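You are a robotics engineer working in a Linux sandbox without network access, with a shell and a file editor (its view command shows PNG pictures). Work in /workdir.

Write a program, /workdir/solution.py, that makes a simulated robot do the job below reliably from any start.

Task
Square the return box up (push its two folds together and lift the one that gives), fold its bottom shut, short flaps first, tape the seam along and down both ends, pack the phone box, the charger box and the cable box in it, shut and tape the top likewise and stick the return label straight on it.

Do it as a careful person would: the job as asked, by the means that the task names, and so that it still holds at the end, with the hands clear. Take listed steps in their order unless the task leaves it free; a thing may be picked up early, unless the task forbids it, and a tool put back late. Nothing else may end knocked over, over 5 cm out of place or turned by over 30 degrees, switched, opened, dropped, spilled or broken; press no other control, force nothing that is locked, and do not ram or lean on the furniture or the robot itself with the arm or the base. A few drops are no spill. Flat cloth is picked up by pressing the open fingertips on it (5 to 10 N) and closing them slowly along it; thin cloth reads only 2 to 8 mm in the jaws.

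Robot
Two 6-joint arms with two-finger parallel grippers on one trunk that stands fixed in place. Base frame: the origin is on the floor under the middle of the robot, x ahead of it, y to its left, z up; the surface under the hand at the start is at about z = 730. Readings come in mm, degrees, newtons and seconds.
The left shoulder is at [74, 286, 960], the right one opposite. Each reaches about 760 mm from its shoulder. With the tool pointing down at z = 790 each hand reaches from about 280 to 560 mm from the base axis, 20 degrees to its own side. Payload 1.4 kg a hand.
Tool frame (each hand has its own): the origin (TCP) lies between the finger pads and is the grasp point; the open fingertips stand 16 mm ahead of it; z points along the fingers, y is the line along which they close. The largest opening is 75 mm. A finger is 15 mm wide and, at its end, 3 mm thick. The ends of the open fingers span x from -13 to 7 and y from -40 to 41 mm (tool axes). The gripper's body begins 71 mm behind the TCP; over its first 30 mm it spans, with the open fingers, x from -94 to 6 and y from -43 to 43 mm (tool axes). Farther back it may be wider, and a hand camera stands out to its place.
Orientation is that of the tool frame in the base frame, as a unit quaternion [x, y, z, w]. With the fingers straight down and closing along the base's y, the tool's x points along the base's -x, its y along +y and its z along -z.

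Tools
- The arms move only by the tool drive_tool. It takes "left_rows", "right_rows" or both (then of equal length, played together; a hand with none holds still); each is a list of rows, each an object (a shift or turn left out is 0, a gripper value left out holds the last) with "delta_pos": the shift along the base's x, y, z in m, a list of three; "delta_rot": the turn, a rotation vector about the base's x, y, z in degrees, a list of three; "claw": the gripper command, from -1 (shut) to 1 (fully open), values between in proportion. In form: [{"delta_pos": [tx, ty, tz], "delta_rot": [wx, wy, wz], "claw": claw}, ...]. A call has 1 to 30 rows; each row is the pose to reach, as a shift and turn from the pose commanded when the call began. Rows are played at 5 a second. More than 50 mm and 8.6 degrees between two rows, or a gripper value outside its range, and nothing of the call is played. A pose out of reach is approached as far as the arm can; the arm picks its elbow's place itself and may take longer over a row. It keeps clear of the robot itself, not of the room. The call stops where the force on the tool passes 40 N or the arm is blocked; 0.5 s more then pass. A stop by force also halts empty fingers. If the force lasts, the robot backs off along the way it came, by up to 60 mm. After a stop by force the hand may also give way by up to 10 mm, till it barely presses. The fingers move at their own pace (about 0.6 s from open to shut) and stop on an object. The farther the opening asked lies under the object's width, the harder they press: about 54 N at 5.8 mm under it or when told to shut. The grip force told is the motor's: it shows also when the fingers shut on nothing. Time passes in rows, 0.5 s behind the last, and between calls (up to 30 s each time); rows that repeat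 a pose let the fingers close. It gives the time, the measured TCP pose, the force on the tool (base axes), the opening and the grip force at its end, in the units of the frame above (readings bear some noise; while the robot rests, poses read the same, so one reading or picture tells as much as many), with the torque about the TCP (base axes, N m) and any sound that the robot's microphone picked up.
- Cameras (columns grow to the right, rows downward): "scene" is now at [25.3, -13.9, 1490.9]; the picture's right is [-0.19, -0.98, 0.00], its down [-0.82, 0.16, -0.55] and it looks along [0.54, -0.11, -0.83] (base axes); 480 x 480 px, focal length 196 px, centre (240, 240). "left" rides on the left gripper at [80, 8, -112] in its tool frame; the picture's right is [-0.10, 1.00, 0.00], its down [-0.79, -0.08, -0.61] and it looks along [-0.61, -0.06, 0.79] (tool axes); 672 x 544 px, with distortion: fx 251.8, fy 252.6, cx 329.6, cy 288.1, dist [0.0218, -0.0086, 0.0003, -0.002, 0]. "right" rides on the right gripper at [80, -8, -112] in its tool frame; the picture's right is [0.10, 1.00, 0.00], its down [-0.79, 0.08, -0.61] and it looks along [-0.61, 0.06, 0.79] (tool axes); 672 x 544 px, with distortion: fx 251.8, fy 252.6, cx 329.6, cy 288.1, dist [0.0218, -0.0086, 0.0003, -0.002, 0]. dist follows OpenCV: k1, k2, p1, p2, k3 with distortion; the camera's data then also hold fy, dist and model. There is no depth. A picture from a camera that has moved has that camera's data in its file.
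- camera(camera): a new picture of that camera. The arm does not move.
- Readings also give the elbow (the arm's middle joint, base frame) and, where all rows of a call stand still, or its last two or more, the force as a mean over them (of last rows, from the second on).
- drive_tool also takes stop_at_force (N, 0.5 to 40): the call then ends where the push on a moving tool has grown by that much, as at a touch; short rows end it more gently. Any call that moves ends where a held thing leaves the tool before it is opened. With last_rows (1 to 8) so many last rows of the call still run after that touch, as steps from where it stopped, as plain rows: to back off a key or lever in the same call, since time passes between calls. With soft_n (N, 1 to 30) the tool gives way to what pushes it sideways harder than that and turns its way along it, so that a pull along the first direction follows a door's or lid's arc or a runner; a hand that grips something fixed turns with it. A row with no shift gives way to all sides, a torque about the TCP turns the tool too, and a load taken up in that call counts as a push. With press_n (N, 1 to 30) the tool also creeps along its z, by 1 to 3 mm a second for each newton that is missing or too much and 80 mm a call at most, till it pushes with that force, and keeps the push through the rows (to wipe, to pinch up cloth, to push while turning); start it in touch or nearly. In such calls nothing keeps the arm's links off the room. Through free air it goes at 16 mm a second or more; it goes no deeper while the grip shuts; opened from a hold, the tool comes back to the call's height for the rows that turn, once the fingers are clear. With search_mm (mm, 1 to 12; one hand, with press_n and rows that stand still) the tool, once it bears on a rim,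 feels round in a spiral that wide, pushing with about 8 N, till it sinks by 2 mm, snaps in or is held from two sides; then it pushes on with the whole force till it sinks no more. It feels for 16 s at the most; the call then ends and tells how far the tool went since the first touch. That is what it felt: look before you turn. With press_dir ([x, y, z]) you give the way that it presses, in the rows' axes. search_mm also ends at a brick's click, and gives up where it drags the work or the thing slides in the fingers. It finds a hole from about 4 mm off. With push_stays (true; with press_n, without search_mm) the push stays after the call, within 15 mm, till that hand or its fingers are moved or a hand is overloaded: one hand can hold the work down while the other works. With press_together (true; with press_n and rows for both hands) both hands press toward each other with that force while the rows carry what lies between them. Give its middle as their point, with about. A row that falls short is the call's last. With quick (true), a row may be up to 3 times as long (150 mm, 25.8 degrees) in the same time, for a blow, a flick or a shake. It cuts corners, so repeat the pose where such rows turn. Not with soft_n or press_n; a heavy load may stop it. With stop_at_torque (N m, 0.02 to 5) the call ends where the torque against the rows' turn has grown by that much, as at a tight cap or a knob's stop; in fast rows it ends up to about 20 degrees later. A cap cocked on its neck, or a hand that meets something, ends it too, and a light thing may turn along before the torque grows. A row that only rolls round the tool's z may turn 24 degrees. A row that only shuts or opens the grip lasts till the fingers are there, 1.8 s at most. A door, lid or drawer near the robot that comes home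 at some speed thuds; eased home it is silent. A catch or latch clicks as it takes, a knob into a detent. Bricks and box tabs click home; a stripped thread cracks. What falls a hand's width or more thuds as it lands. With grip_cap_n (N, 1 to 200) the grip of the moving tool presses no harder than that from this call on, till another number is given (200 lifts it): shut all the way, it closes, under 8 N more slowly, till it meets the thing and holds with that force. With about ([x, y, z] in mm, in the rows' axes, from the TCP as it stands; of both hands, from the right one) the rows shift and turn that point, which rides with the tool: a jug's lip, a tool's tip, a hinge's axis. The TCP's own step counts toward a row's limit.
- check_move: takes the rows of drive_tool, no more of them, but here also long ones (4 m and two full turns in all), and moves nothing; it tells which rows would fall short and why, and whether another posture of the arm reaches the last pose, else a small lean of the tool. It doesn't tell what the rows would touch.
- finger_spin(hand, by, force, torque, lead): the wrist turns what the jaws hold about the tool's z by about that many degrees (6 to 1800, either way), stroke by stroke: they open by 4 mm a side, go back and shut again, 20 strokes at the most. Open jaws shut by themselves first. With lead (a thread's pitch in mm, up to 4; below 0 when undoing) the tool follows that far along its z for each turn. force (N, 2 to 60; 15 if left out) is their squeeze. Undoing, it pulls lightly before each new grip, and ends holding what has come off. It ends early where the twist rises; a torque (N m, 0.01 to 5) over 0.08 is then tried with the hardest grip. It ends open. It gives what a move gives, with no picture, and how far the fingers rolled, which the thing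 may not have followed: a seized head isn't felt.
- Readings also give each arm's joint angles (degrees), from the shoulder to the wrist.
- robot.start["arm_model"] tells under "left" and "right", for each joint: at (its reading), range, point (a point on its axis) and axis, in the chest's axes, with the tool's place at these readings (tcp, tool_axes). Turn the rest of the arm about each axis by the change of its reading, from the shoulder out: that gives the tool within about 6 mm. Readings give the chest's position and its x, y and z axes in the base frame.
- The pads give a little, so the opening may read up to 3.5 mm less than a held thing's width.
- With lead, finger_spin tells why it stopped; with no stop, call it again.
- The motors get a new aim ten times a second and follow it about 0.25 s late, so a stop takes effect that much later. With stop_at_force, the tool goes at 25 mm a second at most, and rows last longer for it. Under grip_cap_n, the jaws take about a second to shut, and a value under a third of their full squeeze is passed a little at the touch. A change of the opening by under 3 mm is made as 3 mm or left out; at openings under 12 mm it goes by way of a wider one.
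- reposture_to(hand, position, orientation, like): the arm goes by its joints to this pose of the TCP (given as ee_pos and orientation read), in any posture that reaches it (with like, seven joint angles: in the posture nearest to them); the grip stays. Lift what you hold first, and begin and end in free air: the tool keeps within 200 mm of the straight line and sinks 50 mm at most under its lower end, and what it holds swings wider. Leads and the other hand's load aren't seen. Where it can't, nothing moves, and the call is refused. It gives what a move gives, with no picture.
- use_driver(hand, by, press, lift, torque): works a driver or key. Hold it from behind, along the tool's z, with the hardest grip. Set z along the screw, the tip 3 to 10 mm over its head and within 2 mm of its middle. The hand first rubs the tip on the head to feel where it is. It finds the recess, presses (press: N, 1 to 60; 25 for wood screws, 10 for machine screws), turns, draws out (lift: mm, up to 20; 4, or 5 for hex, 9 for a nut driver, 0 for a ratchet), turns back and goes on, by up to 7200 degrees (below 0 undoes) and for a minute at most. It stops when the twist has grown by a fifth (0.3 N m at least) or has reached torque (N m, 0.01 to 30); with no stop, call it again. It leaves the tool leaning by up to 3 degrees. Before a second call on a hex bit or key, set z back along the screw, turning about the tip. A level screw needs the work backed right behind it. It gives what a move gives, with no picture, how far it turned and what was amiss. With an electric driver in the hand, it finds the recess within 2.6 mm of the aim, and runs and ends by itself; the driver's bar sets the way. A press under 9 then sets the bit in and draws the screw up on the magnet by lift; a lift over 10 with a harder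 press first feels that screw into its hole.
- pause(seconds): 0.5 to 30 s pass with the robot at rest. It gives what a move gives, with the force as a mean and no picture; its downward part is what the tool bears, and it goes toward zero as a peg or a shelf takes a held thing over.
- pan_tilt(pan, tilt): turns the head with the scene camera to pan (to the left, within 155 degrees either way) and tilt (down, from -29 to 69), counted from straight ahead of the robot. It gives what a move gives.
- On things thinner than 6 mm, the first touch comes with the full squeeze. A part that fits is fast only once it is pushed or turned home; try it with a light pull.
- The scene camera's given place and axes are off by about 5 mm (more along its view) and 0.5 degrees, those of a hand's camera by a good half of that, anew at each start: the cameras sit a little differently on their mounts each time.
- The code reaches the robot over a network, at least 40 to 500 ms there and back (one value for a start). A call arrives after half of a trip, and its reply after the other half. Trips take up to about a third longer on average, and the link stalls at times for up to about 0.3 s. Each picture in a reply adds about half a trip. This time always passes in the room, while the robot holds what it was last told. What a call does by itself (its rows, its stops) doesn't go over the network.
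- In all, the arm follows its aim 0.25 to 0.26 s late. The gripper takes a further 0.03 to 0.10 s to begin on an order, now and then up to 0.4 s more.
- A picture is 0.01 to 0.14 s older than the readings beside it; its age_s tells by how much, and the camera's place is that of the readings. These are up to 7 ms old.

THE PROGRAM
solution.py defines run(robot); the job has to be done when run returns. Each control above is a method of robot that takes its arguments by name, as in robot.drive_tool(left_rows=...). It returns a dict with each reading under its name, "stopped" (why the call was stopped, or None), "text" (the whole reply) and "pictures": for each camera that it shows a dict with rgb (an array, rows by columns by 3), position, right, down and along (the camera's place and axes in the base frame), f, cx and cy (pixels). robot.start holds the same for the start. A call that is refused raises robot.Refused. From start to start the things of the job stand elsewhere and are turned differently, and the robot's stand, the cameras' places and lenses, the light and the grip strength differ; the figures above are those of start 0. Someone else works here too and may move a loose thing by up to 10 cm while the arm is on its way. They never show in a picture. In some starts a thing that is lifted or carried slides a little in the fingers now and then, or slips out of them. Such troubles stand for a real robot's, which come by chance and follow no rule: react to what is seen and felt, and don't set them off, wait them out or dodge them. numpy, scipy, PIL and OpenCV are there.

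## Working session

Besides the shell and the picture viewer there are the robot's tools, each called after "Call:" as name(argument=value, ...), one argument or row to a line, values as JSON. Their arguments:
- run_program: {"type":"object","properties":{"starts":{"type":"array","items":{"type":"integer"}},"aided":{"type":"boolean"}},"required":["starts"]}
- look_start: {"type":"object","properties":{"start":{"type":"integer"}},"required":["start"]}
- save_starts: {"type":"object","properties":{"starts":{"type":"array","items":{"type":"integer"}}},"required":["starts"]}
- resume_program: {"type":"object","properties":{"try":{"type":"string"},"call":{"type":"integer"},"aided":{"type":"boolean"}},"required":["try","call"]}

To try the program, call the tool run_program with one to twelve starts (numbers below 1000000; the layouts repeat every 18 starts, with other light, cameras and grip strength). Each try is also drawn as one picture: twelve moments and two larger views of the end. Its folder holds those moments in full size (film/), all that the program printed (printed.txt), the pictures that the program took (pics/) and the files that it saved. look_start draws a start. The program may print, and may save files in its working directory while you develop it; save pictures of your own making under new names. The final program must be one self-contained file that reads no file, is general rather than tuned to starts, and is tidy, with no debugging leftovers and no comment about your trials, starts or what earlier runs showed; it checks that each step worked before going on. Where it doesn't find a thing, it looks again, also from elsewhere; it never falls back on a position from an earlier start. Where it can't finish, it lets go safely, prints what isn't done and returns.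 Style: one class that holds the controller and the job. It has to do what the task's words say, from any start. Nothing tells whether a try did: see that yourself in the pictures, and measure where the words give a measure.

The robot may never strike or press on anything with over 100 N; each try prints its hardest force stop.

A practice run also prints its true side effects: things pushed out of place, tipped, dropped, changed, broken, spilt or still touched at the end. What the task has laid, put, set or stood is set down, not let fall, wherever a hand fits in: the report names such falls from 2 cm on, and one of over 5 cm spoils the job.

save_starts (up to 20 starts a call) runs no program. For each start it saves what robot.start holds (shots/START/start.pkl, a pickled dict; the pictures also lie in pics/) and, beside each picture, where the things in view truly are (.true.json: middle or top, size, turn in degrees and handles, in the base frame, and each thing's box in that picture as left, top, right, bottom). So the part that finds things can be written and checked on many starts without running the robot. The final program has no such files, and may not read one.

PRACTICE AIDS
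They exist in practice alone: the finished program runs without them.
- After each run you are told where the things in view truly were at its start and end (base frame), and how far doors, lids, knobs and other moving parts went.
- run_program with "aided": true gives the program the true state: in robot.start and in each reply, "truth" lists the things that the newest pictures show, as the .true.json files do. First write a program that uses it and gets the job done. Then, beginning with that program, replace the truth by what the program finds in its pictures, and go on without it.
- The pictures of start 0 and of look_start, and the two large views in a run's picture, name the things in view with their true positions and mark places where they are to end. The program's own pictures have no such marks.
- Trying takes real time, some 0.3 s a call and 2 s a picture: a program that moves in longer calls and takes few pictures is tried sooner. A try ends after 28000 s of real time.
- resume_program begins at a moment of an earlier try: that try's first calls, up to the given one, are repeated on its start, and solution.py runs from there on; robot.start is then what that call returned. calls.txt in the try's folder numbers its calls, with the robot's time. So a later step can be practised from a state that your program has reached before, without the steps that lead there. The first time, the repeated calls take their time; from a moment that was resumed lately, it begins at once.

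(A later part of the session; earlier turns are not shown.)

```bash
cd /workdir && cat src/d_see.py
```

```text
    # ------------------------------------------------------------ where things are
    def box_pose(self, state):
        """Middle and axes of the box; a lying one has its z toward the robot."""
        x, y, yaw, skew = state[:4]
        u, w = heading(yaw), heading(yaw + 90)
        if self.stance == "lying":
            return np.array([x, y, TABLE + 4 + 70 * sin(skew)]), np.column_stack([u, Z, -w])
        return np.array([x, y, TABLE + (48 if self.bottom_shut else 116)]), np.column_stack([u, w, Z])

    def parts(self, name, whole=False, state=None):
        """The thing as blocks. Its state is x, y and yaw; the box adds its skew and the angles of its four upper flaps."""
        state = self.things[name] if state is None else state
        if name == "box":
            return placed(box_parts(state[3], state[4:], 90 * self.bottom_shut), *self.box_pose(state))
        for hand, held in self.held.items():
            if held and held.name == name:
                return placed(placed(shape(name, whole), *self.in_hand(hand, state)), *tool_pose(hand, self.joints(hand)))
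        return placed(shape(name, whole), np.array([*state[:2], TABLE]), turned(state[2] * Z))

    def in_hand(self, hand, state=None):
        """Origin and axes of the held thing in those of the tool. Its state is how it has shifted and turned in the fingers."""
        held = self.held[hand]
        state = self.things[held.name] if state is None else state
        turn = turned(state[3:])
        return turn @ held.origin + state[:3], turn @ held.axes

    def picture(self, camera):
        """A new view, with the arms blanked out of it."""
        shot = self.robot.camera(camera=camera)["pictures"][camera]
        left, _, right = np.linalg.svd(np.column_stack([shot["right"], shot["down"], shot["along"]]))
        rgb = cv2.GaussianBlur(np.asarray(shot["rgb"], np.float32), (0, 0), 0.7)
        view = SimpleNamespace(camera=camera, position=np.array(shot["position"], float), axes=left @ right, nudge=np.zeros(6), rgb=rgb,
                               focal=np.array([shot["f"], shot.get("fy", shot["f"])]), centre=np.array([shot["cx"], shot["cy"]]),
                               dist=shot.get("dist", np.zeros(5)))
        if camera in HANDS:
            position, axes = tool_pose(camera, self.read_joints(camera))
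            view.position, view.axes = (view.position - position) @ axes, axes.T @ view.axes
            view.joints = self.joints(camera) - self.offsets[camera]
        red, green, blue = np.log(rgb + 3).transpose(2, 0, 1)
        view.tones = np.dstack([red - green, blue - green, green])
        eye, hidden = self.eye(view), np.zeros(green.shape, np.uint8)
        for hand in HANDS:
            balls = arm_balls(hand, self.joints(hand), hand_balls(self.width(hand)))
            depths = (balls[:, :3] - eye[0]) @ eye[1][:, 2]
            for pixel, depth, radius in zip(project(view, eye, balls[:, :3]), depths, balls[:, 3] + (8 if hand == camera else 16)):
                if depth > radius + 15:
                    cv2.circle(hidden, pixel.astype(int), int(shot["f"] * radius / depth), 1, -1)
        view.tones[hidden > 0] = np.nan
        return view

    def eye(self, view):
        """The camera's place and axes, as far as they are known."""
        error = self.mounts[view.camera] + view.nudge
        position, axes = view.position + view.axes @ error[:3], view.axes @ turned(error[3:])
        if view.camera not in HANDS:
            return position, axes
        tcp, tool = tool_pose(view.camera, view.joints + self.offsets[view.camera])
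        return tcp + tool @ position, tool @ axes

    def marks(self, name, view, spacing):
        return outline(self.parts(name), self.obstacles(but=[name]), self.eye(view)[0], spacing / view.focal[0])

    def find(self, name, view, but=()):
        """Search the whole table for a thing that lies on it; its best place, and how well that fits."""
        flat = self.parts(name, state=np.r_[0, 0, 0, 2, np.zeros(4)])
        height = max(centre[2] for centre, _, _ in flat)
        flat = [(centre * [1, 1, 0], axes, half + 30 * np.abs(axes[2])) for centre, axes, half in flat]
        grid = GRID + height * Z
        tones = self.against_table(view, grid)
        free = self.covered(view, grid, [self.table]) & ~self.covered(view, grid, self.obstacles(but=[name, *but]))
        tone = np.nan_to_num(np.clip(tones @ COLOURS[name], -0.5 * (name == "label"), 1)) * free
        tone = cv2.morphologyEx(tone, cv2.MORPH_CLOSE, np.ones((5, 5) if name == "phone" else (3, 3)))
        size = 4 * int(max(np.linalg.norm(centre) + half[:2].max() for centre, _, half in flat) / 4) + 60
        patch = np.stack(np.meshgrid(*[np.arange(-size, size + 1, 4.0)] * 2, 0, 0, indexing="ij"), -1)[:, :, 0]
        best = -np.inf, None
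        for yaw in np.arange(-180, 180 if name == "gun" else 0, 7.5):
            away = gap(patch, placed(flat, TCP, turned(yaw * Z)))
            inside, ring = away < 0, (away > 10) & (away < 30)
            fit = cv2.filter2D(tone, -1, inside / inside.sum() - ring / ring.sum())
            if fit.max() > best[0]:
                best = fit.max(), np.array([*grid[np.unravel_index(fit.argmax(), fit.shape)][:2], yaw])
        return best[::-1]

    def covered(self, view, grid, blocks):
        """Where on the grid the view shows one of the blocks."""
        eye, mask = self.eye(view), np.zeros(view.tones.shape[:2], np.float32)
        for centre, axes, half in blocks:
            corners = project(view, eye, centre + (np.array(list(itertools.product((-1, 1), repeat=3))) * (half + 3)) @ axes.T)
            cv2.fillConvexPoly(mask, cv2.convexHull(np.round(corners).astype(np.int32)), 1)
        return sample(mask, project(view, eye, grid)) > 0.5

    def against_table(self, view, points):
        """The view's tones at the points, less that of the bare table."""
        middle = np.array(list(itertools.product(range(250, 680, 15), range(-500, 200, 15), [TABLE])))
        table, tones = (sample(view.tones, project(view, self.eye(view), where)) for where in (middle, points))
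        return tones - np.nanmedian(table, axis=0)

    def map_table(self, view):
        """Take the table's rim from a view of it."""
        tones = np.nan_to_num(self.against_table(view, GRID + TABLE * Z), nan=9)
        bare = (np.abs(tones[..., 0] - tones[..., 1]) < 0.07) & (np.abs(tones[..., 2]) < 0.35)
        _, labels, stats, _ = cv2.connectedComponentsWithStats(cv2.morphologyEx(bare.astype(np.uint8), cv2.MORPH_OPEN, np.ones((5, 5))))
        points = GRID[labels == 1 + stats[1:, cv2.CC_STAT_AREA].argmax()]
        centre, size, yaw = cv2.minAreaRect(points[:, :2].astype(np.float32))
        self.table = block((*centre, TABLE), (size[0] - 24, size[1] - 24, 0), turned(yaw * Z))

    def seek(self, name, views, reach, swing):
        """Move a thing to where, within reach and swing of its place, its outline fits the views best."""
        state, step = self.things[name], max(reach / 8, 3.0)
        shifts = np.array(list(itertools.product(*[np.arange(-reach, reach + 1, step)] * 2, [0])))
        turns, middle = np.linspace(-swing, swing, 2 * int(swing / 5) + 3), np.array([*state[:2], 0])
        score = np.zeros((len(turns), len(shifts))) - 0.5 * np.linalg.norm(shifts, axis=1) / reach - 0.5 * np.abs(turns[:, None]) / swing
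        for view in views:
            marks, eye = self.marks(name, view, 5 if view.camera == "scene" else 20), self.eye(view)
            pairs = (marks.points + np.array([-1, 1])[:, None, None] * (step + 2) * marks.out)[:, marks.outer] - middle
            for row, turn in zip(score, turns):
                inner, outer = project(view, eye, (pairs @ turned(turn * Z).T + middle)[:, None] + shifts[:, None])
                row += np.nan_to_num(contrast(view, name, inner, outer), nan=0.25).sum(1)
        turn, shift = np.unravel_index(score.argmax(), score.shape)
        state[:3] += *shifts[shift, :2], turns[turn]
        return score.max()

    def align(self, view, names):
        """Turn the view's camera till the things' outlines fit it."""
        for span, step in ((7, 1.4), (1.4, 0.7)):
            (position, axes), nods = self.eye(view), np.arange(-span, span + 0.1, step)
            turns = np.array(list(itertools.product(nods, nods, np.linspace(-0.7, 0.7, 5) * span)))
            score = -0.1 * np.linalg.norm(turns, axis=1)
            for name in names:
                marks = self.marks(name, view, 12)
                wide = np.radians(step) * np.linalg.norm(marks.points - position, axis=1, keepdims=True) * marks.out
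                inner, outer = (project(view, (position, axes @ turned(turns)), marks.points + side * wide) for side in (-1, 1))
                score += np.nan_to_num(contrast(view, name, inner, outer), nan=0.25).sum(1)
            view.nudge[3:] += turns[score.argmax()]

    def mount_from_fingers(self, views):
        """What is known of a hand camera's mount, as mean and spread, from where it sees the open fingertips."""
        view, equations = views[0], []
        backdrop = np.sort([view.rgb[..., 1] for view in views], axis=0)[-2:].mean(0)
        for side in (-1, 1):
            tip = np.array([6.2, 38.5 * side, 15.5])
            guess = project(view, (view.position, view.axes), tip)
            patch = cv2.resize(cv2.getRectSubPix(backdrop, (35, 35), guess.tolist()), None, fx=4, fy=4, interpolation=cv2.INTER_CUBIC)
            rows, columns = np.nonzero(patch <= np.percentile(patch, (3, 60)).mean())
            apex = guess + (np.array([columns[rows < rows.min() + 5].mean(), rows.min()]) - 69.5) / 4
            across = np.c_[np.eye(2), (view.centre - apex) / view.focal]
            equations += list(np.c_[across, across @ ((tip - view.position) @ view.axes)])
        equations = np.array(equations)
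        shift, miss = np.linalg.lstsq(equations[:, :3], equations[:, 3], rcond=None)[:2]
        if miss.sum() > 1.5 or np.abs(shift).max() > 15:
            return np.zeros(6), np.array([2.5, 2.5, 5, 0.25, 0.25, 0.25])
        return np.r_[shift, 0, 0, 0], np.array([0.7, 0.7, 1.2, 0.25, 0.25, 0.25])

    def fit(self, views, spreads, reaches, calibrate=None):
        """Adjust the things, within the spreads given for their states, till their outlines lie on the views' edges.

        With calibrate (mean and spread of each camera's mount), the arms' offsets and the cameras' mounts are adjusted too.
        Gives, for each thing and view, the number of outline points that lie on an edge and the number in sight.
        """
        unknown = {name: (self.things[name], self.things[name].copy(), np.array(spread, float)) for name, spread in spreads.items()}
        for index, view in enumerate(views):
            unknown[index] = view.nudge, np.zeros(6), np.repeat([0.5, 0.05] if view.camera == "scene" else [1.2, 0.25], 3)
            if calibrate:
                unknown["mount", view.camera] = self.mounts[view.camera], *calibrate[view.camera]
            if calibrate and view.camera in HANDS:
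                unknown["offset", view.camera] = self.offsets[view.camera], np.zeros(6), np.array([0.8, 0.9, 1.5, 2.5, 1.3, 2.1])
        ends = np.cumsum([len(value) for value, _, _ in unknown.values()])
        slots = {key: slice(end - len(unknown[key][0]), end) for key, end in zip(unknown, ends)}

        def varied(key, function):
            value, results = unknown[key][0], []
            for i in range(len(value)):
                value[i] += 0.01
                results.append(function())
                value[i] -= 0.01
            return results

        for reach in reaches:
            rows, misses, weights, tally = [], [], [], {name: np.zeros((len(views), 2)) for name in spreads}
            shapes = {name: (self.parts(name), varied(name, lambda: self.parts(name))) for name in spreads}
            for index, view in enumerate(views):
                eye, span = self.eye(view), max(1.5, reach / 2) if view.camera == "scene" else reach
                eyes = {key: varied(key, lambda: self.eye(view)) for key in (index, ("mount", view.camera), ("offset", view.camera)) if key in unknown}
                for name, (parts, others) in shapes.items():
                    marks = self.marks(name, view, 3 if view.camera == "scene" else 6)
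                    pixels = project(view, eye, marks.points)
                    normals = project(view, eye, marks.points + marks.out) - pixels
                    tangents = project(view, eye, marks.points + np.cross(marks.out, marks.points - eye[0]) / 300) - pixels
                    tangents /= np.linalg.norm(tangents, axis=1, keepdims=True) + 1e-9
                    normals -= tangents * (normals * tangents).sum(1, keepdims=True)
                    normals /= np.linalg.norm(normals, axis=1, keepdims=True) + 1e-9
                    miss, clear = find_edges(view, name, pixels, normals, marks.outer, span)
                    tally[name][index] = ((clear > 0.3) & (np.abs(miss) < 1.5) & marks.outer).sum(), (~np.isnan(clear) & marks.outer).sum()
                    row = np.zeros((len(pixels), ends[-1]))
                    changed = {key: [project(view, other, marks.points) for other in eyes[key]] for key in eyes}
                    changed[name] = [project(view, eye, points_of(marks, other)) for other in others]
                    for key, results in changed.items():
                        row[:, slots[key]] = ((np.array(results) - pixels) * normals).sum(-1).T / 0.01
                    use = clear > 0.1
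                    rows, misses, weights = rows + [row[use]], misses + [np.c_[miss, np.full(len(miss), span)][use]], weights + [clear[use]]
            rows, (misses, spans), weights = np.vstack(rows), np.vstack(misses).T, np.concatenate(weights)
            off, spread = (np.concatenate([part(*entry) for entry in unknown.values()]) for part in (lambda v, m, s: v - m, lambda v, m, s: s))
            change, loose = np.zeros(ends[-1]), np.zeros(ends[-1])
            for index in range(len(views)):
                loose[slots[index]] = 0.1
            for scale in (2, 1, 0.5, 0.3, 0.3):
                trust = 0.3 * weights / (1 + ((misses - rows @ change) / (scale * spans)) ** 2) ** 2
                firm = 1 / (spread ** 2 + loose * (off + change) ** 2 + 1e-8)
                change = np.linalg.solve(rows.T @ (rows * trust[:, None]) + np.diag(firm), rows.T @ (trust * misses) - firm * off)
            for key, (value, _, _) in unknown.items():
                value += change[slots[key]]
        return tally

    def discover(self, name, view):
        """Look for a thing all over the table in one view; tell whether it was found."""
        state, fit = self.find(name, view)
        if fit > 0.45:
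            self.things[name] = np.r_[state, 2, 0, 0, 0, 0] if name == "box" else state
            self.seek(name, [view], 12, 90 if name == "charger" else 12)
        return fit > 0.45

    def find_leaflet(self, view):
        trials = []
        for place in itertools.product((600, 800), (-400, -200, 0, 200)):
            self.things["leaflet"] = np.array([*place, -90.0])
            self.seek("leaflet", [view], 110, 15)
            trials.append((self.seek("leaflet", [view], 30, 6), self.things["leaflet"]))
        self.things["leaflet"] = max(trials, key=lambda trial: trial[0])[1]

    def face_carton(self, views):
        """Turn the flat carton's yaw, if need be, so that the slots between its upper flaps lie left of its middle."""
        state = self.things["box"]
        local = np.array(list(itertools.product((-25, 25), np.arange(-12, 13), np.r_[-108:-55:4, 56:109:4])))
        points = np.c_[local[:, 0] + local[:, 1], local[:, 2], np.full(len(local), 9)] @ turned(state[2] * Z).T + [*state[:2], TABLE]
        light = np.ma.masked_invalid([sample(view.tones, project(view, self.eye(view), points))[:, 2] for view in views])
        lines = light.reshape(len(views), 2, 25, -1).mean(-1)
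        if (lines.mean(-1) - lines.min(-1)).sum(0).argmax():
            state[2] = wrap(state[2] + 180)

    def calibrate(self, views):
        """Fit the arms' offsets, the cameras' mounts and the things' places to views from many postures."""
        mounts = {hand: self.mount_from_fingers([view for view in views if view.camera == hand]) for hand in HANDS}
        mounts["scene"] = np.zeros(6), np.array([2, 2, 4, 0.2, 0.2, 0.2])
        spreads = {name: np.pad([15, 15, 6], (0, len(state) - 3)) for name, state in self.things.items()}
        self.fit(views[:1], spreads, (6, 4, 3))
        for reaches in ((12, 8, 5, 3), (5, 3, 2, 2)):
            for view in views[1:]:
                view.nudge[:] = 0
                self.align(view, [name for name in self.things if name not in ("gun", "leaflet")])
            tally = self.fit(views, spreads, reaches, mounts)
        return tally

    def survey(self):
        """Find everything, and learn from the same pictures where the hands and cameras truly are."""
        self.rebase()
        self.park()
        self.now = self.robot.pan_tilt(pan=-12, tilt=58)
        views = [self.picture("scene")]
        self.map_table(views[0])
        self.find_leaflet(views[0])
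        missing = [name for name in ("box", "gun", "label", "charger", "cable", "phone") if not self.discover(name, views[0])]
        for hand in HANDS:
            for q in SURVEY:
                self.assume(hand, q)
                views.append(self.picture(hand))
            self.park(hand)
        self.calibrate(views)
        for name in missing:
            if not any(self.discover(name, view) and self.measure(name, views, 20, 12) for view in views):
                raise RuntimeError(f"the {name} is nowhere to be seen")
        self.face_carton(views)

    def measure(self, name, views, reach, swing):
        """Fit a thing to the views from within reach and swing of its place; tell whether they bear its outline out."""
        spread, spans = [12, 12, 8], (8, 5, 3, 2)
        if name in self.carried():
            spread, spans = np.array([5, 1, 4, 1, 3, 1]) * reach / 24, (reach / 2, reach / 3, reach / 5, *spans)
        elif name == "box":
            stiff = self.sealed or self.things[name][3] < 10
            spread += [0 if stiff or self.bottom_shut else 8] + [0 if stiff else 10] * 4
        while reach > 15 and name not in self.carried():
            self.seek(name, views, reach, swing)
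            reach, swing = reach / 5, swing / 5
        on_edge, in_sight = self.fit(views, {name: spread}, spans)[name].sum(0)
        self.share = on_edge / max(in_sight, 20), in_sight
        return on_edge > 0.55 * max(in_sight, 20)

    def look(self, name, cameras=CAMERAS):
        """Find a thing again, where it should be or farther off; give how far that is from where it should be."""
        expected, views = self.things[name].copy(), [self.picture(camera) for camera in cameras]
        for reach, swing in ((24, 12), (130, 90)):
            if self.measure(name, views, reach, swing):
                return np.linalg.norm(self.things[name][:3] - expected[:3])
            self.things[name] = expected.copy()
        raise RuntimeError(f"the {name} is not where it should be")
```

```bash
cd /workdir && cat src/e_hand.py src/g_job.py
```

```text
    # ------------------------------------------------------------ moving things about
    def take(self, name, choose):
        """Grip a thing with the hand and the grasp, in the thing's own axes, that choose() gives; give these two."""
        for _ in range(3):
            hand, grasp = choose()
            self.travel(hand, above(on(self.things[name], grasp), HOVER))
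            if self.look(name, [hand]) < 15:
                break
        else:
            raise RuntimeError(f"the {name} does not stay in its place")
        spot = on(self.things[name], grasp)
        self.go(step=20, **{hand: [above(spot, 35), spot]})
        width, force, weight, centre = GRIPS[name]
        if abs(self.grip(hand, 0, force) - width) > 4:
            raise RuntimeError(f"the fingers missed the {name}")
        position, axes = pose_of(grasp)
        origin = -(position + self.miss(hand)[2] * Z) @ axes
        balls = balls_of(placed(shape(name, whole=True), origin, axes.T))
        self.held[hand] = SimpleNamespace(name=name, origin=origin, axes=axes.T, weight=weight, centre=origin + centre @ axes,
                                          balls=balls, opening=grasp.opening, source=self.things[name])
        self.things[name] = np.zeros(6)
        return hand, grasp

    def holding(self, hand, state, height=TABLE):
        """The spot at which the held thing has this state."""
        origin, axes = self.in_hand(hand)
        return on(state, Spot(TCP, axes.T, origin), height)

    def lower(self, hand, state, height=TABLE, opening=None):
        """From above its place, set the held thing down and let go of it."""
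        held, spot = self.held[hand], self.holding(hand, state, height)
        self.go(step=25, **{hand: above(spot, 20)})
        self.go(step=8, **{hand: above(spot, 2)})
        self.held[hand], self.things[held.name] = None, np.array(state[:3], float)
        self.go(rows=3, **{hand: spot})
        self.grip(hand, opening or held.opening)

    def carry(self, hand, state, rise):
        """Lift the held thing, bring it to another place on the table and leave it there."""
        self.shift(hand, rise * Z, step=15, rows=3)
        self.travel(hand, above(self.holding(hand, state), rise))
        self.lower(hand, state)
        self.shift(hand, HOVER * Z)

    def can_take(self, hand, name, grasp, state=None):
        spot = on(self.things[name] if state is None else state, grasp)
        return self.can_reach(hand, [spot, above(spot, HOVER)], self.obstacles(but=[name]))

    def room_round(self, name, states):
        """The least gap between a thing, at any of these states, and the others."""
        return gap(np.array([balls_of(self.parts(name, True, state)) for state in states]), self.obstacles(but=[name])).min()

    def slide(self, name, goal, top, slack):
        """Slide a thing under pressing fingertips to within the slack (mm, degrees) of a goal (x, y, yaw)."""
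        for _ in range(8):
            off = goal - self.things[name][:3]
            if np.linalg.norm(off[:2]) < slack[0] and abs(wrap(off[2])) < slack[1]:
                return
            touches, way = self.plan_slide(name, goal, top, turn=slack[1] < 180)

            def tips(state, rise=0, push=TCP):
                return {hand: touch._replace(point=on(state, touch).point + rise * Z, push=push) for hand, touch in touches.items()}

            self.park(*(hand for hand in HANDS if hand not in touches))
            for hand, spot in tips(way[0], 60).items():
                self.travel(hand, spot)
            if self.look(name, ["scene", *touches]) > 15:
                continue
            way += np.linspace(1, 0, len(way))[:, None] * (self.things[name][:3] - way[0])
            self.go(step=20, **tips(way[0], 4))
            self.go(rows=4, **tips(way[0], 0, -4.5 * Z))
            paths = {hand: [tips(state)[hand] for state in way] for hand in touches}
            self.go(step=14, **{hand: [b._replace(push=2.2 * unit(b.point - a.point) - 4.5 * Z) for a, b in zip(path, path[1:])] for hand, path in paths.items()})
            for _ in range(3):
                short = {hand: (path[-1].point - self.where(hand)) * [1, 1, 0] for hand, path in paths.items()}
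                self.note("slid", *short.values())
                if np.abs([*short.values()]).max() > 3:
                    self.go(rows=3, **{hand: moved(self.aim[hand], short[hand]) for hand in touches})
            self.things[name][:3] = way[-1]
            self.go(rows=3, **tips(way[-1], 2))
            self.go(**tips(way[-1], 60))
            self.look(name, ["scene", *touches])
        raise RuntimeError(f"the {name} does not slide to its place")

    def plan_slide(self, name, goal, top, turn):
        """Fingertips on the thing (two turn it, one only draws it along) and a free way toward the goal."""
        state, blocks = self.things[name], self.obstacles(but=[name])
        start, goal = state[:3], np.array([*goal[:2], state[2] + np.clip(wrap(goal[2] - state[2]), -50, 50)])
        across = (95 if top < 20 else 60) * heading(90 - (start[2] + goal[2]) / 2)
        plans = [({"left": across, "right": -across}, goal, 17)] * turn
        plans += [({hand: TCP}, np.r_[goal[:2], start[2]], count) for count in (17, 9) for hand in HANDS[::-1]]

        def room(way):
            return min(20, self.room_round(name, [np.r_[step, state[3:]] for step in way]))

        for points, end, count in plans:
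            way = max(((np.linspace(start, end, 17) + np.outer(sin(np.linspace(0, 180, 17)), [*bulge, 0]))[:count]
                       for bulge in sorted(itertools.product(range(-90, 91, 30), repeat=2), key=np.linalg.norm)), key=lambda way: room(way[2:]))
            touches = {}
            for (hand, point), lean in itertools.product(points.items(), (22, 15, -10, 0, 8)):
                touch = Spot(point + top * Z, np.eye(3), opening=0)
                out = heading(bearing(on(way[count // 2], touch).point - [60, 300 * SIDE[hand], 0]))
                touch = touch._replace(axes=frame(sin(lean) * out - cos(lean) * Z, -out))
                if self.can_reach(hand, [touch._replace(point=on(step, touch).point + rise * Z) for step in way[::4] for rise in (0, 60)], blocks):
                    touches[hand] = touch
            if len(touches) == len(points) and room(way[2:]) > min(15, room([start])):
                return touches, way
        raise RuntimeError(f"no hand can slide the {name}")

    # ------------------------------------------------------------ making room
    def packing_grasp(self, name, state=None):
        """The left hand's grasp with which an item fits into the box, if the hand can take it so."""
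        pitch, off = PACKING[name][:2]
        grasps = [item_grasp(name, flip, pitch, 0, off) for flip in (0, 180)]
        return next((grasp for grasp in grasps if self.can_take("left", name, grasp, state)), None)

    def lies_aside(self, name, state):
        return (balls_of(self.parts(name, True, state))[:, 1].min() > ASIDE and gap(np.array([[*state[:2], TABLE, 0]]), [self.table]) < 1
                and self.packing_grasp(name, state))

    def plan_aside(self, name):
        """A grasp of the left hand and a place for the item beside the work, or None."""
        options = sorted(itertools.product((0, 180), range(-55, 56, 5), (0, -8, 8, -16, 16), (0, -12, 12, -24, 24)),
                         key=lambda option: np.abs(option) @ [0, 1, 5, 0.7])
        _, width, height = ITEMS[name]
        grasps = (item_grasp(name, *option) for option in options)
        grasps = (grasp for grasp in grasps if grasp.point[2] + abs(grasp.axes[2, 1]) * width / 2 < height - 11)
        places = sorted(itertools.product(range(330, 561, 15), range(ASIDE + 25, 400, 15), range(0, 360, 30)),
                        key=lambda place: np.hypot(place[0] - 330, 3 * (place[1] - ASIDE)))
        for grasp in itertools.islice((grasp for grasp in grasps if self.can_take("left", name, grasp)), 0, 200, 20):
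            for place in map(np.array, places):
                if self.can_take("left", name, grasp, place) and self.room_round(name, [place]) > 32 and self.lies_aside(name, place):
                    return grasp, place

    def set_aside(self, name):
        """Put an item where it is out of the way and can be packed from; tell whether the left hand could."""
        plan = self.plan_aside(name)

        def choose():
            nonlocal plan
            if not self.can_take("left", name, plan[0]):
                plan = self.plan_aside(name)
            if not plan:
                raise RuntimeError(f"the {name} is out of reach")
            return "left", plan[0]

        if plan:
            self.take(name, choose)
            self.carry("left", plan[1], 50)
            self.look(name, ["left"])
        return bool(plan)

    def bring_near(self, name):
        """Slide an item to where the left hand can take it."""
        state = self.things[name]
        shifts = sorted(itertools.product(range(-160, 161, 20), range(-160, 161, 20), [0]), key=np.linalg.norm)
        grasps = [item_grasp(name, flip, pitch, 0, 0) for flip in (0, 180) for pitch in (-15, 0, 15)]
        for goal in state + shifts:
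            if self.room_round(name, [goal]) > 25 and any(self.can_take("left", name, grasp, goal) for grasp in grasps):
                self.slide(name, goal, ITEMS[name][2], (20, 180))
                return self.park("right")
        raise RuntimeError(f"there is no room to bring the {name} to")

    def clear_table(self):
        """Put the items that are still to be packed aside."""
        for _ in range(8):
            strays = [name for name in ITEMS if name in self.things and not self.lies_aside(name, self.things[name])]
            if not strays:
                return
            if not any(self.set_aside(name) for name in strays):
                self.bring_near(strays[0])
        raise RuntimeError("the items are still in the way")

    def move_gun(self, goal, slack):
        """Move the tape gun to within the slack (mm, degrees) of a goal, in one go or more."""
        def choose():
            nonlocal end
            state = self.things["gun"]
            for part, (along, pitch, lean) in itertools.product((1, 0.85, 0.7, 0.5), options):
                grasp, end = gun_grasp(along, 180, pitch, lean), state + part * (goal - state)
                if self.can_take("right", "gun", grasp) and self.can_take("right", "gun", grasp, end):
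                    return "right", grasp
            raise RuntimeError("the tape gun is out of reach")

        options = sorted(itertools.product(range(-48, -130, -12), range(0, -46, -5), (0, -6, 6, -12, 12)),
                         key=lambda option: np.abs(option) @ [1, 0.4, 2])
        end = goal
        for _ in range(4):
            goal = np.r_[goal[:2], self.things["gun"][2] + wrap(goal[2] - self.things["gun"][2])]
            off = goal - self.things["gun"]
            if np.linalg.norm(off[:2]) < slack[0] and abs(off[2]) < slack[1]:
                return
            self.take("gun", choose)
            self.carry("right", end, 22)
            self.look("gun", ["right"])
        raise RuntimeError("the tape gun is not in its place")

    # ------------------------------------------------------------ the job
    def insist(self, step, *arguments, tries=4):
        """Do a step; where it goes wrong, get clear, look everything over and do it again."""
        for attempt in range(tries):
            try:
                if attempt:
                    self.review()
                return step(*arguments)
            except RuntimeError as trouble:
                self.recover(trouble)
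                if attempt == tries - 1:
                    raise

    def recover(self, trouble):
        """Take the hands off the work, and put what they carry back where it came from."""
        self.rebase()
        for hand in HANDS:
            with contextlib.suppress(RuntimeError):
                if not self.held[hand] and self.opening[hand] < self.width(hand) + 1:
                    self.grip(hand, min(OPEN, self.width(hand) + 22))
                rest = self.aim[hand]
                retreats = [above(rest, rise, back) for rise, back in ((50, 0),) * bool(self.held[hand]) + ((25, 55), (0, 55), (40, 0), (0, 25))]
                self.go(step=15, **{hand: next((spot for spot in retreats if joint_room(joints_for(hand, *pose_of(spot))) > 4), rest)})
        for hand in HANDS:
            with contextlib.suppress(RuntimeError):
                if self.held[hand]:
                    self.carry(hand, self.held[hand].source, 30)

    def review(self):
        """Look the table over for whatever may have moved."""
        self.park()
        view = self.picture("scene")
        loose = [name for name in (*ITEMS, "gun") if name in self.things]
        lost = {}
        for name in loose:
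            lost[name] = self.things[name].copy()
            if self.measure(name, [view], 10, 8):
                del lost[name]
            else:
                del self.things[name]
        for name, state in lost.items():
            if not self.discover(name, view):
                self.things[name] = state

    def note(self, *what):
        pass
```

```bash
cd /workdir && cat src/f_box.py
```

```text
    # ------------------------------------------------------------ the box
    def expect(self, hand, limit, what):
        if np.linalg.norm(self.miss(hand)) > limit:
            raise RuntimeError(f"the {hand} hand lost {what}")

    def square_up(self):
        """Push the flat carton's two folds together and lift the right one over, till the carton stays open as a tube."""
        self.slide("box", SQUARING, 11, (15, 6))
        self.see_box()
        flat = self.things["box"].copy()
        stop = Spot(-169 * X + 2 * Z, frame(sin(56) * X - cos(56) * Z, -Y), opening=0)
        fork = Spot(174 * X + 2 * Z, turned(-10 * Z) @ frame(-sin(48) * X - cos(48) * Z, -Y), TIP - 3 * Y, 6)

        def fold(angle, push=TCP):
            return on(flat, fork._replace(point=25 * X + 4 * Z + 140 * (cos(angle) * X + sin(angle) * Z), at=TIP + 5 * Y, push=push))

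        self.travel("left", on(flat, moved(stop, -16 * X + 45 * Z)))
        self.travel("right", on(flat, moved(fork, 16 * X + 45 * Z)))
        self.go(step=15, left=on(flat, moved(stop, -12 * X + 3 * Z)), right=on(flat, moved(fork, 12 * X + 3 * Z)))
        for away, inward, down in ((12, 0, 2), (12, 0, 2), (0, 1, 2.5), (0, 6, 3)):
            self.go(rows=4, left=on(flat, moved(stop, -away * X, push=inward * X - down * Z)),
                    right=on(flat, moved(fork, away * X, push=-inward * X - 1.5 * Z)))
            self.note("touch")
        for angle, force in ((12, 10), (15, 14), (30, 12), (50, 7), (70, 5), (90, 4), (108, 4)):
            chord = force * unit((190 + 140 * cos(angle)) * X + 140 * sin(angle) * Z)
            self.go(step=10, rows=3, left=on(flat, stop._replace(push=chord[0] * X - 2.5 * Z)), right=fold(angle, -chord))
            self.note("sq", angle)
            if angle >= 30:
                self.expect("right", 30, "the carton's fold")
        self.go(rows=4, left=on(flat, stop), right=fold(110, -8 * Z))
        self.go(left=[on(flat, moved(stop, -away * X + rise * Z)) for away, rise in ((25, 30), (90, 85), (160, 140))])
        for angle, force in ((125, 6), (144, 4), (144, 4), (125, 2), (105, 1), (95, 0)):
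            self.go(step=10, rows=3, right=fold(angle, -force * Z))
        self.shift("right", 60 * heading(flat[2]) + 40 * Z, step=10)
        self.things["box"][:4] = *(flat[:2] - 64 * heading(flat[2])[:2]), flat[2], 85
        self.see_box()

    def stand_up(self, goal):
        """Pinch the lying box's upper near flap, hang the box from it and stand it at the goal with that end up."""
        state = self.things["box"].copy()
        deep, swivel = (50, -22) if self.bottom_shut else (116, 0)
        hinge = 70 * cos(state[3]) * X - 46 * Y + (6 + 140 * sin(state[3])) * Z

        def tool(pitch):
            return frame(cos(pitch) * Y - sin(pitch) * Z, X) @ turned(swivel * Y)

        def arc(angle, pitch=80, rise=0):
            return on(goal, Spot(np.hypot(144, 104 + deep) * (sin(angle) * Y + cos(angle) * Z) - 72 * Y + rise * Z, tool(pitch), TCP, None, 0.6 * Z))

        axes, droop = tool(38), state[7]
        edge = hinge - 70 * (cos(droop) * Y + sin(droop) * Z) - 2 * Z
        bite = Spot(edge + 12 * axes[:, 2] + 16 * axes[:, 1] * np.sign(axes[2, 1]), axes, TCP, 56)
        self.travel("right", on(state, above(bite, 10, 45)))
        self.go(step=15, right=on(state, bite))
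        lifted = Spot(hinge - 43 * Y + 60 * Z, axes, TCP, 0)
        self.grip("right", 56, 40)
        self.go(rows=8, right=on(state, lifted))
        self.note("bite")
        if not 1 < self.grip("right", 0, 40) < 8:
            raise RuntimeError("the fingers missed the flap")
        hung = Spot(lifted.point + 20 * Y + (25 if self.bottom_shut else 55) * Z, tool(48), TCP, None, 1.3 * Z)
        self.go(step=12, right=on(state, hung))
        self.go(step=15, turn=4, right=arc(6, 78, 15)._replace(push=1.3 * Z))
        self.go(step=10, right=[arc(angle) for angle in np.linspace(6, np.degrees(np.arctan2(144, 104 + deep)), 4)])
        self.go(rows=2, right=self.aim["right"]._replace(push=TCP))
        self.grip("right", 26)
        self.stance, self.things["box"] = "standing", np.r_[goal, state[3], 0, 0, 0, 0]
        self.go(right=on(goal, Spot(62 * Y + (149 + deep) * Z, tool(68), TCP)))
        self.see_box()

    def rim(self, spot, state=None):
        """A spot given from the middle of the standing box's rim, in the base frame. A skewed box is taken as squared up on its near wall."""
        if state is None:
            x, y, yaw, skew = self.things["box"][:4]
            state = np.array([x, y, yaw]) + 72 * (heading(yaw + 90) - heading(yaw + skew))
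        return on(state, spot, TABLE + (90 if self.bottom_shut else 158))

    def flap(self, name):
        return self.things["box"][4 + FLAPS.index(name)]

    def set_flaps(self, **angles):
        for name, angle in angles.items():
            self.things["box"][4 + FLAPS.index(name)] = angle

    def pinch(self, hand, spot):
        """Close the fingers on a flap."""
        self.go(step=20, **{hand: spot})
        if not 1 < self.grip(hand, 0) < 8:
            raise RuntimeError("the fingers missed the flap")

    def unpinch(self, hand, rise=25, back=60):
        self.go(rows=2, **{hand: self.aim[hand]._replace(push=TCP, opening=None)})
        self.grip(hand, 30)
        self.go(**{hand: above(self.aim[hand]._replace(opening=None), rise, back)})

    def press_short(self, side, upto, holder):
        """Push a short flap over with closed fingers, while the other hand steadies the box."""
        hand, angles = OTHER[holder], np.arange(0, upto + 1, 5)
        pushes = [short_spot(side, angle, force=np.interp(angle, (0, 25, 40, 65, 95), (0, 5, 6, 6, 4.3))) for angle in angles]
        brace = side * heading(self.things["box"][2])
        holds = [self.aim[holder]._replace(opening=0, push=np.interp(angle, (0, 20, 45, 75), (0, 3.4, 3, 0)) * brace) for angle in angles]
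        self.go(rows=2, **{hand: [self.rim(spot) for spot in pushes], holder: holds})
        self.note("short")
        self.expect(hand, 20, "the short flap")

    def crease_right(self):
        """Overbend the right flap, so that it stays leaning in."""
        steady = self.rim(Spot(np.array([-45, -72, 58.0]), frame(X - Z, -X), TCP, 45))
        self.travel("left", above(steady, 25, 60))
        self.travel("right", self.rim(moved(short_spot(1, 0, 22, lean=0.45), 10 * X + 50 * Z)))
        self.pinch("left", steady)
        self.go(step=20, right=self.rim(short_spot(1, 0, 18)))
        self.press_short(1, 105, "left")
        self.go(right=[self.rim(short_spot(1, angle)) for angle in (100, 85, 70, 55)] + [self.rim(short_spot(1, 0, -20, 100, lean=0.35))])
        self.unpinch("left")
        self.things["box"][:4] = *self.rim(Spot(TCP, np.eye(3))).point[:2], self.things["box"][2], 90
        self.set_flaps(right=55)

    def fold_shorts(self):
        """Fold the left flap in, and hold both short flaps down under the right hand's open fingers."""
        steady = self.rim(Spot(np.array([45, -72, 58.0]), frame(0.3 * X - Z, -X), TCP, 45))
        self.travel("right", above(steady, 60))
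        self.travel("left", self.rim(above(short_spot(-1, 0, 25), 50)))
        self.go(step=20, left=self.rim(short_spot(-1, 0, 25)))
        self.pinch("right", steady)
        self.press_short(-1, 100, "right")
        self.go(left=[self.rim(short_spot(-1, 100, rho=rho, force=245 / rho)) for rho in (50, 44, 38)])
        self.unpinch("right", 55, 0)
        astride = [moved(short_spot(1, angle, force=np.interp(angle, (50, 100), (0, 3.4)), lean=0.45), 77 * Y - 38 * X, opening=OPEN)
                   for angle in range(30, 101, 5)]
        self.go(right=[self.rim(spot) for spot in (above(astride[0], 55), *astride)])
        hold = Spot(30 * Y - 2 * Z, astride[0].axes, push=-6.9 * Z)
        self.go(step=15, left=moved(self.aim["left"], 70 * Z - 60 * heading(self.things["box"][2]), push=TCP), right=self.rim(hold))
        self.note("held")
        self.expect("right", 20, "the short flaps")
        self.set_flaps(left=100, right=100)

    def fold_long(self, side, goal):
        """Pinch a long flap (-1 near, 1 far) at its left end, overbend it, and draw the box by it to the goal."""
        name = "near" if side < 0 else "far"
        self.travel("left", self.rim(above(long_spot(side, self.flap(name)), 0, 55)))
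        self.pinch("left", self.rim(long_spot(side, self.flap(name))))
        self.go(left=[self.rim(long_spot(side, angle)._replace(opening=0, push=-3 * Z)) for angle in np.linspace(self.flap(name), 76, 17)[1:]])
        self.set_flaps(**{name: 76})
        self.note("long")
        if side < 0:
            self.shift("right", 100 * Z, step=25)
            self.watch("right")
        else:
            self.go(rows=15, left=self.aim["left"])
        leaning = [long_spot(side, angle)._replace(opening=0) for angle in np.linspace(76, 42, 6)[1:]]
        self.go(left=[self.rim(spot) for spot in leaning])
        self.go(step=10, turn=3, left=self.rim(leaning[-1], goal))
        self.things["box"][:3] = goal
        self.set_flaps(left=86, right=86, **{name: 42})
        self.unpinch("left", 0, 55)

    def see_box(self):
        self.watch()
        self.look("box")

    def crease(self):
        """Fold the upper flaps in, the short ones first, so far that they stay leaning in."""
        if self.flap("near") < 25:
            if self.flap("right") < 30:
                self.crease_right()
                self.see_box()
            if self.flap("right") < 30:
                raise RuntimeError("the right flap springs back")
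            self.fold_shorts()
            self.fold_long(-1, FOLDING)
            self.see_box()
        if self.flap("far") < 25 <= self.flap("near"):
            self.fold_long(1, TAPING)
            self.see_box()
        if min(self.things["box"][4:]) < 25:
            raise RuntimeError("a flap springs back")

    # ------------------------------------------------------------ the tape
    def roller(self, along, rise, tilt, onward=0, down=0):
        """The gun's roller so far along the seam from right to left and so high over the top, pushing on and down."""
        origin, axes = self.in_hand("right")
        gun = frame(-Y, sin(tilt) * X - cos(tilt) * Z)
        return self.rim(Spot(self.trim - along * X + (6 + rise) * Z, gun @ axes.T, origin + axes @ ROLLER, None, -onward * X - down * Z))

    def roll(self, *pose, feel=TCP, step=10, **options):
        """Lead the roller on and steer it over the seam. Along feel it bears on the box, which tells where that face is."""
        self.go(step=step, right=self.roller(*pose), **options)
        miss = self.miss("right") @ turned(self.things["box"][2] * Z)
        self.note("roll", pose, self.trim.round())
        self.trim += np.clip(miss * feel - 0.6 * (miss + self.trim) * Y, -10, 10)

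    def hold_longs(self):
        """Press both long flaps shut under the left hand's two fingertips."""
        def hold(rise, opening=OPEN, force=0, along=-60):
            return self.rim(Spot(along * X + (8 + rise) * Z, frame(sin(42) * X - cos(42) * Z, -X), np.array([3, 0, 16.0]), opening, -force * Z))

        self.travel("left", hold(85, along=-80))
        self.go(step=15, left=[hold(60), hold(35)])
        self.go(left=[hold(35 - 33 * t, OPEN - 32 * t, 8 * t) for t in np.linspace(0, 1, 10)[1:]] + [hold(2, 39, 9), hold(2, 36, 10), hold(2, 32, 10.3)])
        self.note("hold")
        self.expect("left", 20, "the long flaps")
        self.set_flaps(left=92, right=92, near=88, far=88)

    def tape(self):
        """Lay one strip of tape up the right end, along the seam and down the left end, and cut it."""
        tail = 46 if self.bottom_shut else 57
        self.move_gun(GUN_STAND, (25, 8))
        self.take("gun", lambda: ("right", gun_grasp(-48, 0, 12, 0)))
        self.shift("right", 200 * Z, step=20)
        self.trim[:] = 0
        self.travel("right", self.roller(-160, 44, -20))
        self.go(right=self.roller(-160, -26, -20))
        self.hold_longs()
        self.note("ready")
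        self.look("gun", ["right"])
        self.look("box", ["scene", "left"])
        self.roll(-135, 2 - tail, -20, step=25)
        self.roll(-120, -tail, -20, rows=3)
        self.roll(-107, -tail, -20, 4.5, rows=8)
        for pose in ((-107, -30, -20, 4.5, -1), (-107, -14, -20, 4, -1), (-108, 0, -20, 2.5, -1), (-100, 15, -20, 1.2), (-86, 16, -18, 0.8), (-82, 13, -16, 0.8, 3.5)):
            self.roll(*pose, rows=4)
        self.roll(-72, 13, -15, 1, 5.5, rows=4, feel=Z)
        for pose in ((-40, 13, -10, 1, 6), (0, 13, -5, 1, 7)):
            self.roll(*pose, rows=3)
        aside = Spot(np.array([-40, 52, 6.0]), frame(sin(65) * heading(-40) - cos(65) * Z, -heading(-40)) @ turned(-45 * Z), opening=0)
        self.go(rows=6, left=self.aim["left"]._replace(push=TCP))
        self.shift("left", 30 * Z - 30 * heading(self.things["box"][2]))
        self.go(left=self.rim(moved(aside, 35 * Z - 20 * X)))
        self.go(step=10, left=self.rim(above(aside, 4)))
        self.go(rows=2, left=[self.rim(aside._replace(push=-force * Z)) for force in (5, 9)])
        self.roll(45, 13, 15, 0, 6)
        self.roll(82, 13, 35, 0, 5, feel=Z)
        self.go(left=self.rim(aside._replace(push=-11 * Z - 2 * X)))
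        for pose in ((100, 13, 37, 0, 3), (112, 4, 38, 0, 1.5), (113, -12, 42, -1, 1.5), (111, -20, 46, -4, 1.5)):
            self.roll(*pose, rows=3)
        self.roll(111, -30, 50, -6, 1.5, step=6)
        self.roll(111, -tail, 50, -6.5, 1.5, step=6)
        self.heard.clear()
        for tilt in (44, 38, 32):
            self.roll(110, -tail, tilt, -6.5, 1.2, turn=3)
            if "snap" in self.heard:
                break
        self.roll(130, 2 - tail, 32, rows=4)
        self.roll(122, 50, 15)
        self.go(rows=4, left=self.rim(aside))
        self.shift("left", 50 * Z - 20 * heading(self.things["box"][2]))
        self.go(right=self.roller(-100, 84, 0))
        self.travel("right", above(self.holding("right", GUN_STAND), 200))
        self.lower("right", GUN_STAND)
        self.shift("right", 110 * Z)

    def taped(self):
        """Whether the cameras show tape all along the seam and well down both ends."""
        self.watch("left")
        self.assume("right", END_VIEW)
        self.look("box")
        views = [self.picture(camera) for camera in CAMERAS]
        faces = [(Z, [(along, 0, 6) for along in range(-90, 91, 15)])] + [(side * X, [(99 * side, 0, 6 - down) for down in (10, 20, 30, 38)]) for side in (-1, 1)]
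        for normal, points in faces:
            middle, turn = pose_of(self.rim(Spot(TCP, np.eye(3), TCP)))
            points = middle + (np.array(points)[:, None] + np.outer((-52, 52, -9, 9), Y)) @ turn.T
            facing = [view for view in views if unit(self.eye(view)[0] - points.mean((0, 1))) @ turn @ normal > 0.35]
            orange = np.ma.masked_invalid([sample(view.tones, project(view, self.eye(view), points)) @ [1, -1, 0] for view in facing]).reshape(-1, len(points), 4)
            more = (orange[..., 2:] - orange[..., :2].mean(-1, keepdims=True)).mean(0).filled(0)
            self.note("tape", len(facing), more.min(1).round(2))
            if more.min() < 0.2:
                return False
        return True

    def seal(self):
        """Shut the creased flaps and tape them."""
        self.tape()
        if not self.taped():
            raise RuntimeError("the tape does not cover the seam and both ends")
        self.sealed, self.things["box"][3:] = True, 90

    # ------------------------------------------------------------ turning and packing
    def lay_down(self):
        """Hang the box between two fingertips near its open end, so that it swings over, and set it on its far wall."""
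        def tips(share, height, away=0, squeeze=0):
            ahead, bear = cos(38) * Y - sin(38) * Z, 0.13 * squeeze * Z * (height > 102)
            aslant = frame(cos(24) * ahead - sin(24) * X, np.cross(ahead, X)) @ turned(12 * Z)
            left = Spot(-(99 + away) * X + height * Z, frame(sin(74) * X - cos(74) * Z, -X), np.array([-11, 0, 16.0]), 0, bear + squeeze * X)
            right = Spot((99 + away) * X + height * Z, aslant, np.array([6, 3, 16.0]), 0, bear - squeeze * X)
            return [on(start + share * (LYING - start), spot) for spot in (left, right)]

        def play(pairs, **options):
            self.go(left=[pair[0] for pair in pairs], right=[pair[1] for pair in pairs], **options)

        start = self.things["box"][:3] - 55 * heading(self.things["box"][2] + 90)
        for hand, spot in zip(HANDS, tips(0, 125, 42)):
            self.travel(hand, spot)
        play([tips(0, 102 + rise, away) for rise, away in ((5, 28), (0, 15), (0, 8), (0, 2))], rows=2)
        play([tips(0, 102, 0, 5)] * 2, rows=5)
        self.note("hung")
        play([tips(share, np.interp(share, np.linspace(0, 1, 5), (102, 142, 169, 182, 179)), 0, 5) for share in np.linspace(0, 1, 17)[1:]], rows=2)
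        play([tips(1, 128, 0, 5)], step=4)
        self.note("down")
        play([tips(1, 128)], rows=4)
        self.stance, self.bottom_shut, self.sealed = "lying", True, False
        self.things["box"] = np.r_[LYING + 14 * heading(LYING[2] + 90), 90, 0, 0, 0, 0]
        play([tips(1, 128 + rise, away) for rise, away in ((0, 15), (30, 30), (70, 45))])
        self.see_box()

    def pack(self, name):
        """Put an item into the open box."""
        def choose():
            grasp = self.packing_grasp(name)
            if not grasp:
                raise RuntimeError(f"the {name} cannot be taken where it lies")
            return "left", grasp

        def place(turn):
            origin, axes = self.in_hand("left")
            return np.array([*self.rim(Spot(u * X + w * Y, axes)).point[:2], self.things["box"][2] + turn - bearing(axes[0])])

        def over(turn):
            return self.holding("left", place(turn), TABLE + 184)

        u, w, turns, floor = PACKING[name][2:]
        self.take(name, choose)
        self.shift("left", HOVER * Z, step=20)
        turn = max(turns, key=lambda turn: joint_room(joints_for("left", *pose_of(over(turn)))))
        self.travel("left", over(turn))
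        self.note("over")
        self.look("box")
        self.go(left=over(turn))
        self.lower("left", place(turn), TABLE + floor, ITEMS[name][1] + 8)
        self.note("packed")
        self.shift("left", (175 - floor) * Z, step=25)
        del self.things[name]

    def draw_box(self, goal):
        """Draw the open box to the goal by its near flap."""
        start, grasp = self.things["box"][:3].copy(), Spot(np.array([-45, -77, 58.0]), frame(0.9 * X + 0.2 * Y - Z, -X), TCP, 45)
        self.travel("left", self.rim(above(grasp, 50, 60)))
        self.go(left=self.rim(above(grasp, 10, 50)))
        self.pinch("left", self.rim(grasp))
        self.go(left=[self.rim(grasp._replace(opening=0), state) for state in np.linspace(start, goal, 20)[1:]])
        self.things["box"][:3] = goal
        self.unpinch("left")
        self.see_box()

    # ------------------------------------------------------------ the label
    def label_fits(self, place, swivel):
        """Whether, with the box at this place and the fingers turned so far on the label, it can be peeled and stuck."""
        others = self.obstacles(but=["box", "label"])
        return (self.can_reach("left", [self.rim(spot, place) for spot in laying(swivel)[::2]], self.obstacles(but=["box"]))
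                and self.can_reach("right", [self.rim(dab(*pose), place) for pose in ((45, 24, 14), (39, 0, 60), (-45, 24, 14))], others)
                and self.can_reach("left", peeling(self.things["label"], swivel), others + self.parts("box", True, np.r_[place, self.things["box"][3:]])))

    def plan_label(self):
        """A place for the box and a turn of the fingers on the label that leave room for the errors of sliding."""
        state = self.things["box"]
        places = map(np.array, itertools.product(range(390, 500, 15), range(-330, -140, 20), state[2] - np.arange(0, 41, 10)))
        plans = sorted(itertools.product(places, range(-30, 31, 5)), key=lambda plan: np.linalg.norm((plan[0] - state[:3]) * [1, 1, 8]) + 4 * abs(plan[1]))
        for place, swivel in plans:
            if all(self.label_fits(place + off, swivel) for off in (TCP, 12 * Y + 6 * Z, 12 * X, -12 * X - 6 * Z)) and self.room_round("box", [np.r_[place, state[3:]]]) > 25:
                return place
        raise RuntimeError("no hand can bring the label to the box")

    def peel_label(self):
        """Slide the box out of the way, pinch the end of the label that stands out from its feeder, and draw it off."""
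        self.see_box()
        self.look("label")
        for _ in range(5):
            swivels = [swivel for swivel in range(-30, 31, 5) if self.label_fits(self.things["box"][:3], swivel)]
            if not swivels:
                self.slide("box", self.plan_label(), 95, (14, 6))
                self.watch()
                continue
            swivel = min(swivels[1:-1] or swivels, key=abs)
            self.travel("left", peeling(self.things["label"], swivel)[0])
            if self.look("label") < 15:
                break
        else:
            raise RuntimeError("the label is out of reach")
        path = peeling(self.things["label"], swivel)
        self.go(step=20, left=path[1])
        drift = -0.7 * self.miss("left")
        self.note("before")
        self.go(step=8, left=[moved(spot, drift) for spot in path[2:4]])
        self.note("in")
        if not 0.1 < self.grip("left", 0) < 3:
            raise RuntimeError("the fingers missed the label")
        self.go(step=8, left=path[4:])
        self.things["feeder"] = self.things.pop("label")
        return swivel

    def stick_label(self, swivel):
        """Let the label's hanging end down on the box, pin it there, draw the fingers out from under it and press it on."""
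        self.travel("left", self.rim(laying(swivel)[0]))
        self.look("box", ["scene", "right"])
        path = [self.rim(spot) for spot in laying(swivel)]
        self.go(left=path[1])
        drift = -0.7 * self.miss("left")
        self.note("over")
        self.go(step=5, turn=3, left=[moved(spot, drift) for spot in path[2:6]])
        self.note("laid")
        self.travel("right", self.rim(dab(39, 0, 60)))
        self.go(step=15, right=self.rim(dab(39, 0, 4)))
        self.go(rows=4, right=self.rim(dab(39, 0, 0, 5)))
        self.go(rows=4, left=path[6])
        self.go(step=5, left=path[7:11])
        self.go(left=path[11])
        self.watch("left")
        places = ((39, 0), (0, 0), (-39, 0), (-45, -24), (-45, 24), (0, 24), (0, -24), (45, -24), (45, 24))
        self.go(rows=2, right=[self.rim(dab(*place, *touch)) for place in places for touch in ((14,), (2,), (0, 7), (0, 7), (2,), (14,))])
        self.shift("right", 60 * Z)
        self.see_box()
        self.things["sticker"] = np.array([*self.rim(dab(0, 0)).point[:2], self.things["box"][2]])
        self.look("sticker")
```

```bash
cd /workdir && ./mk s1 && ls runs | tail -5
```

```text
1729 solution.py
097_start7
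098_start7
099_start7
100_start7
101_start7
```

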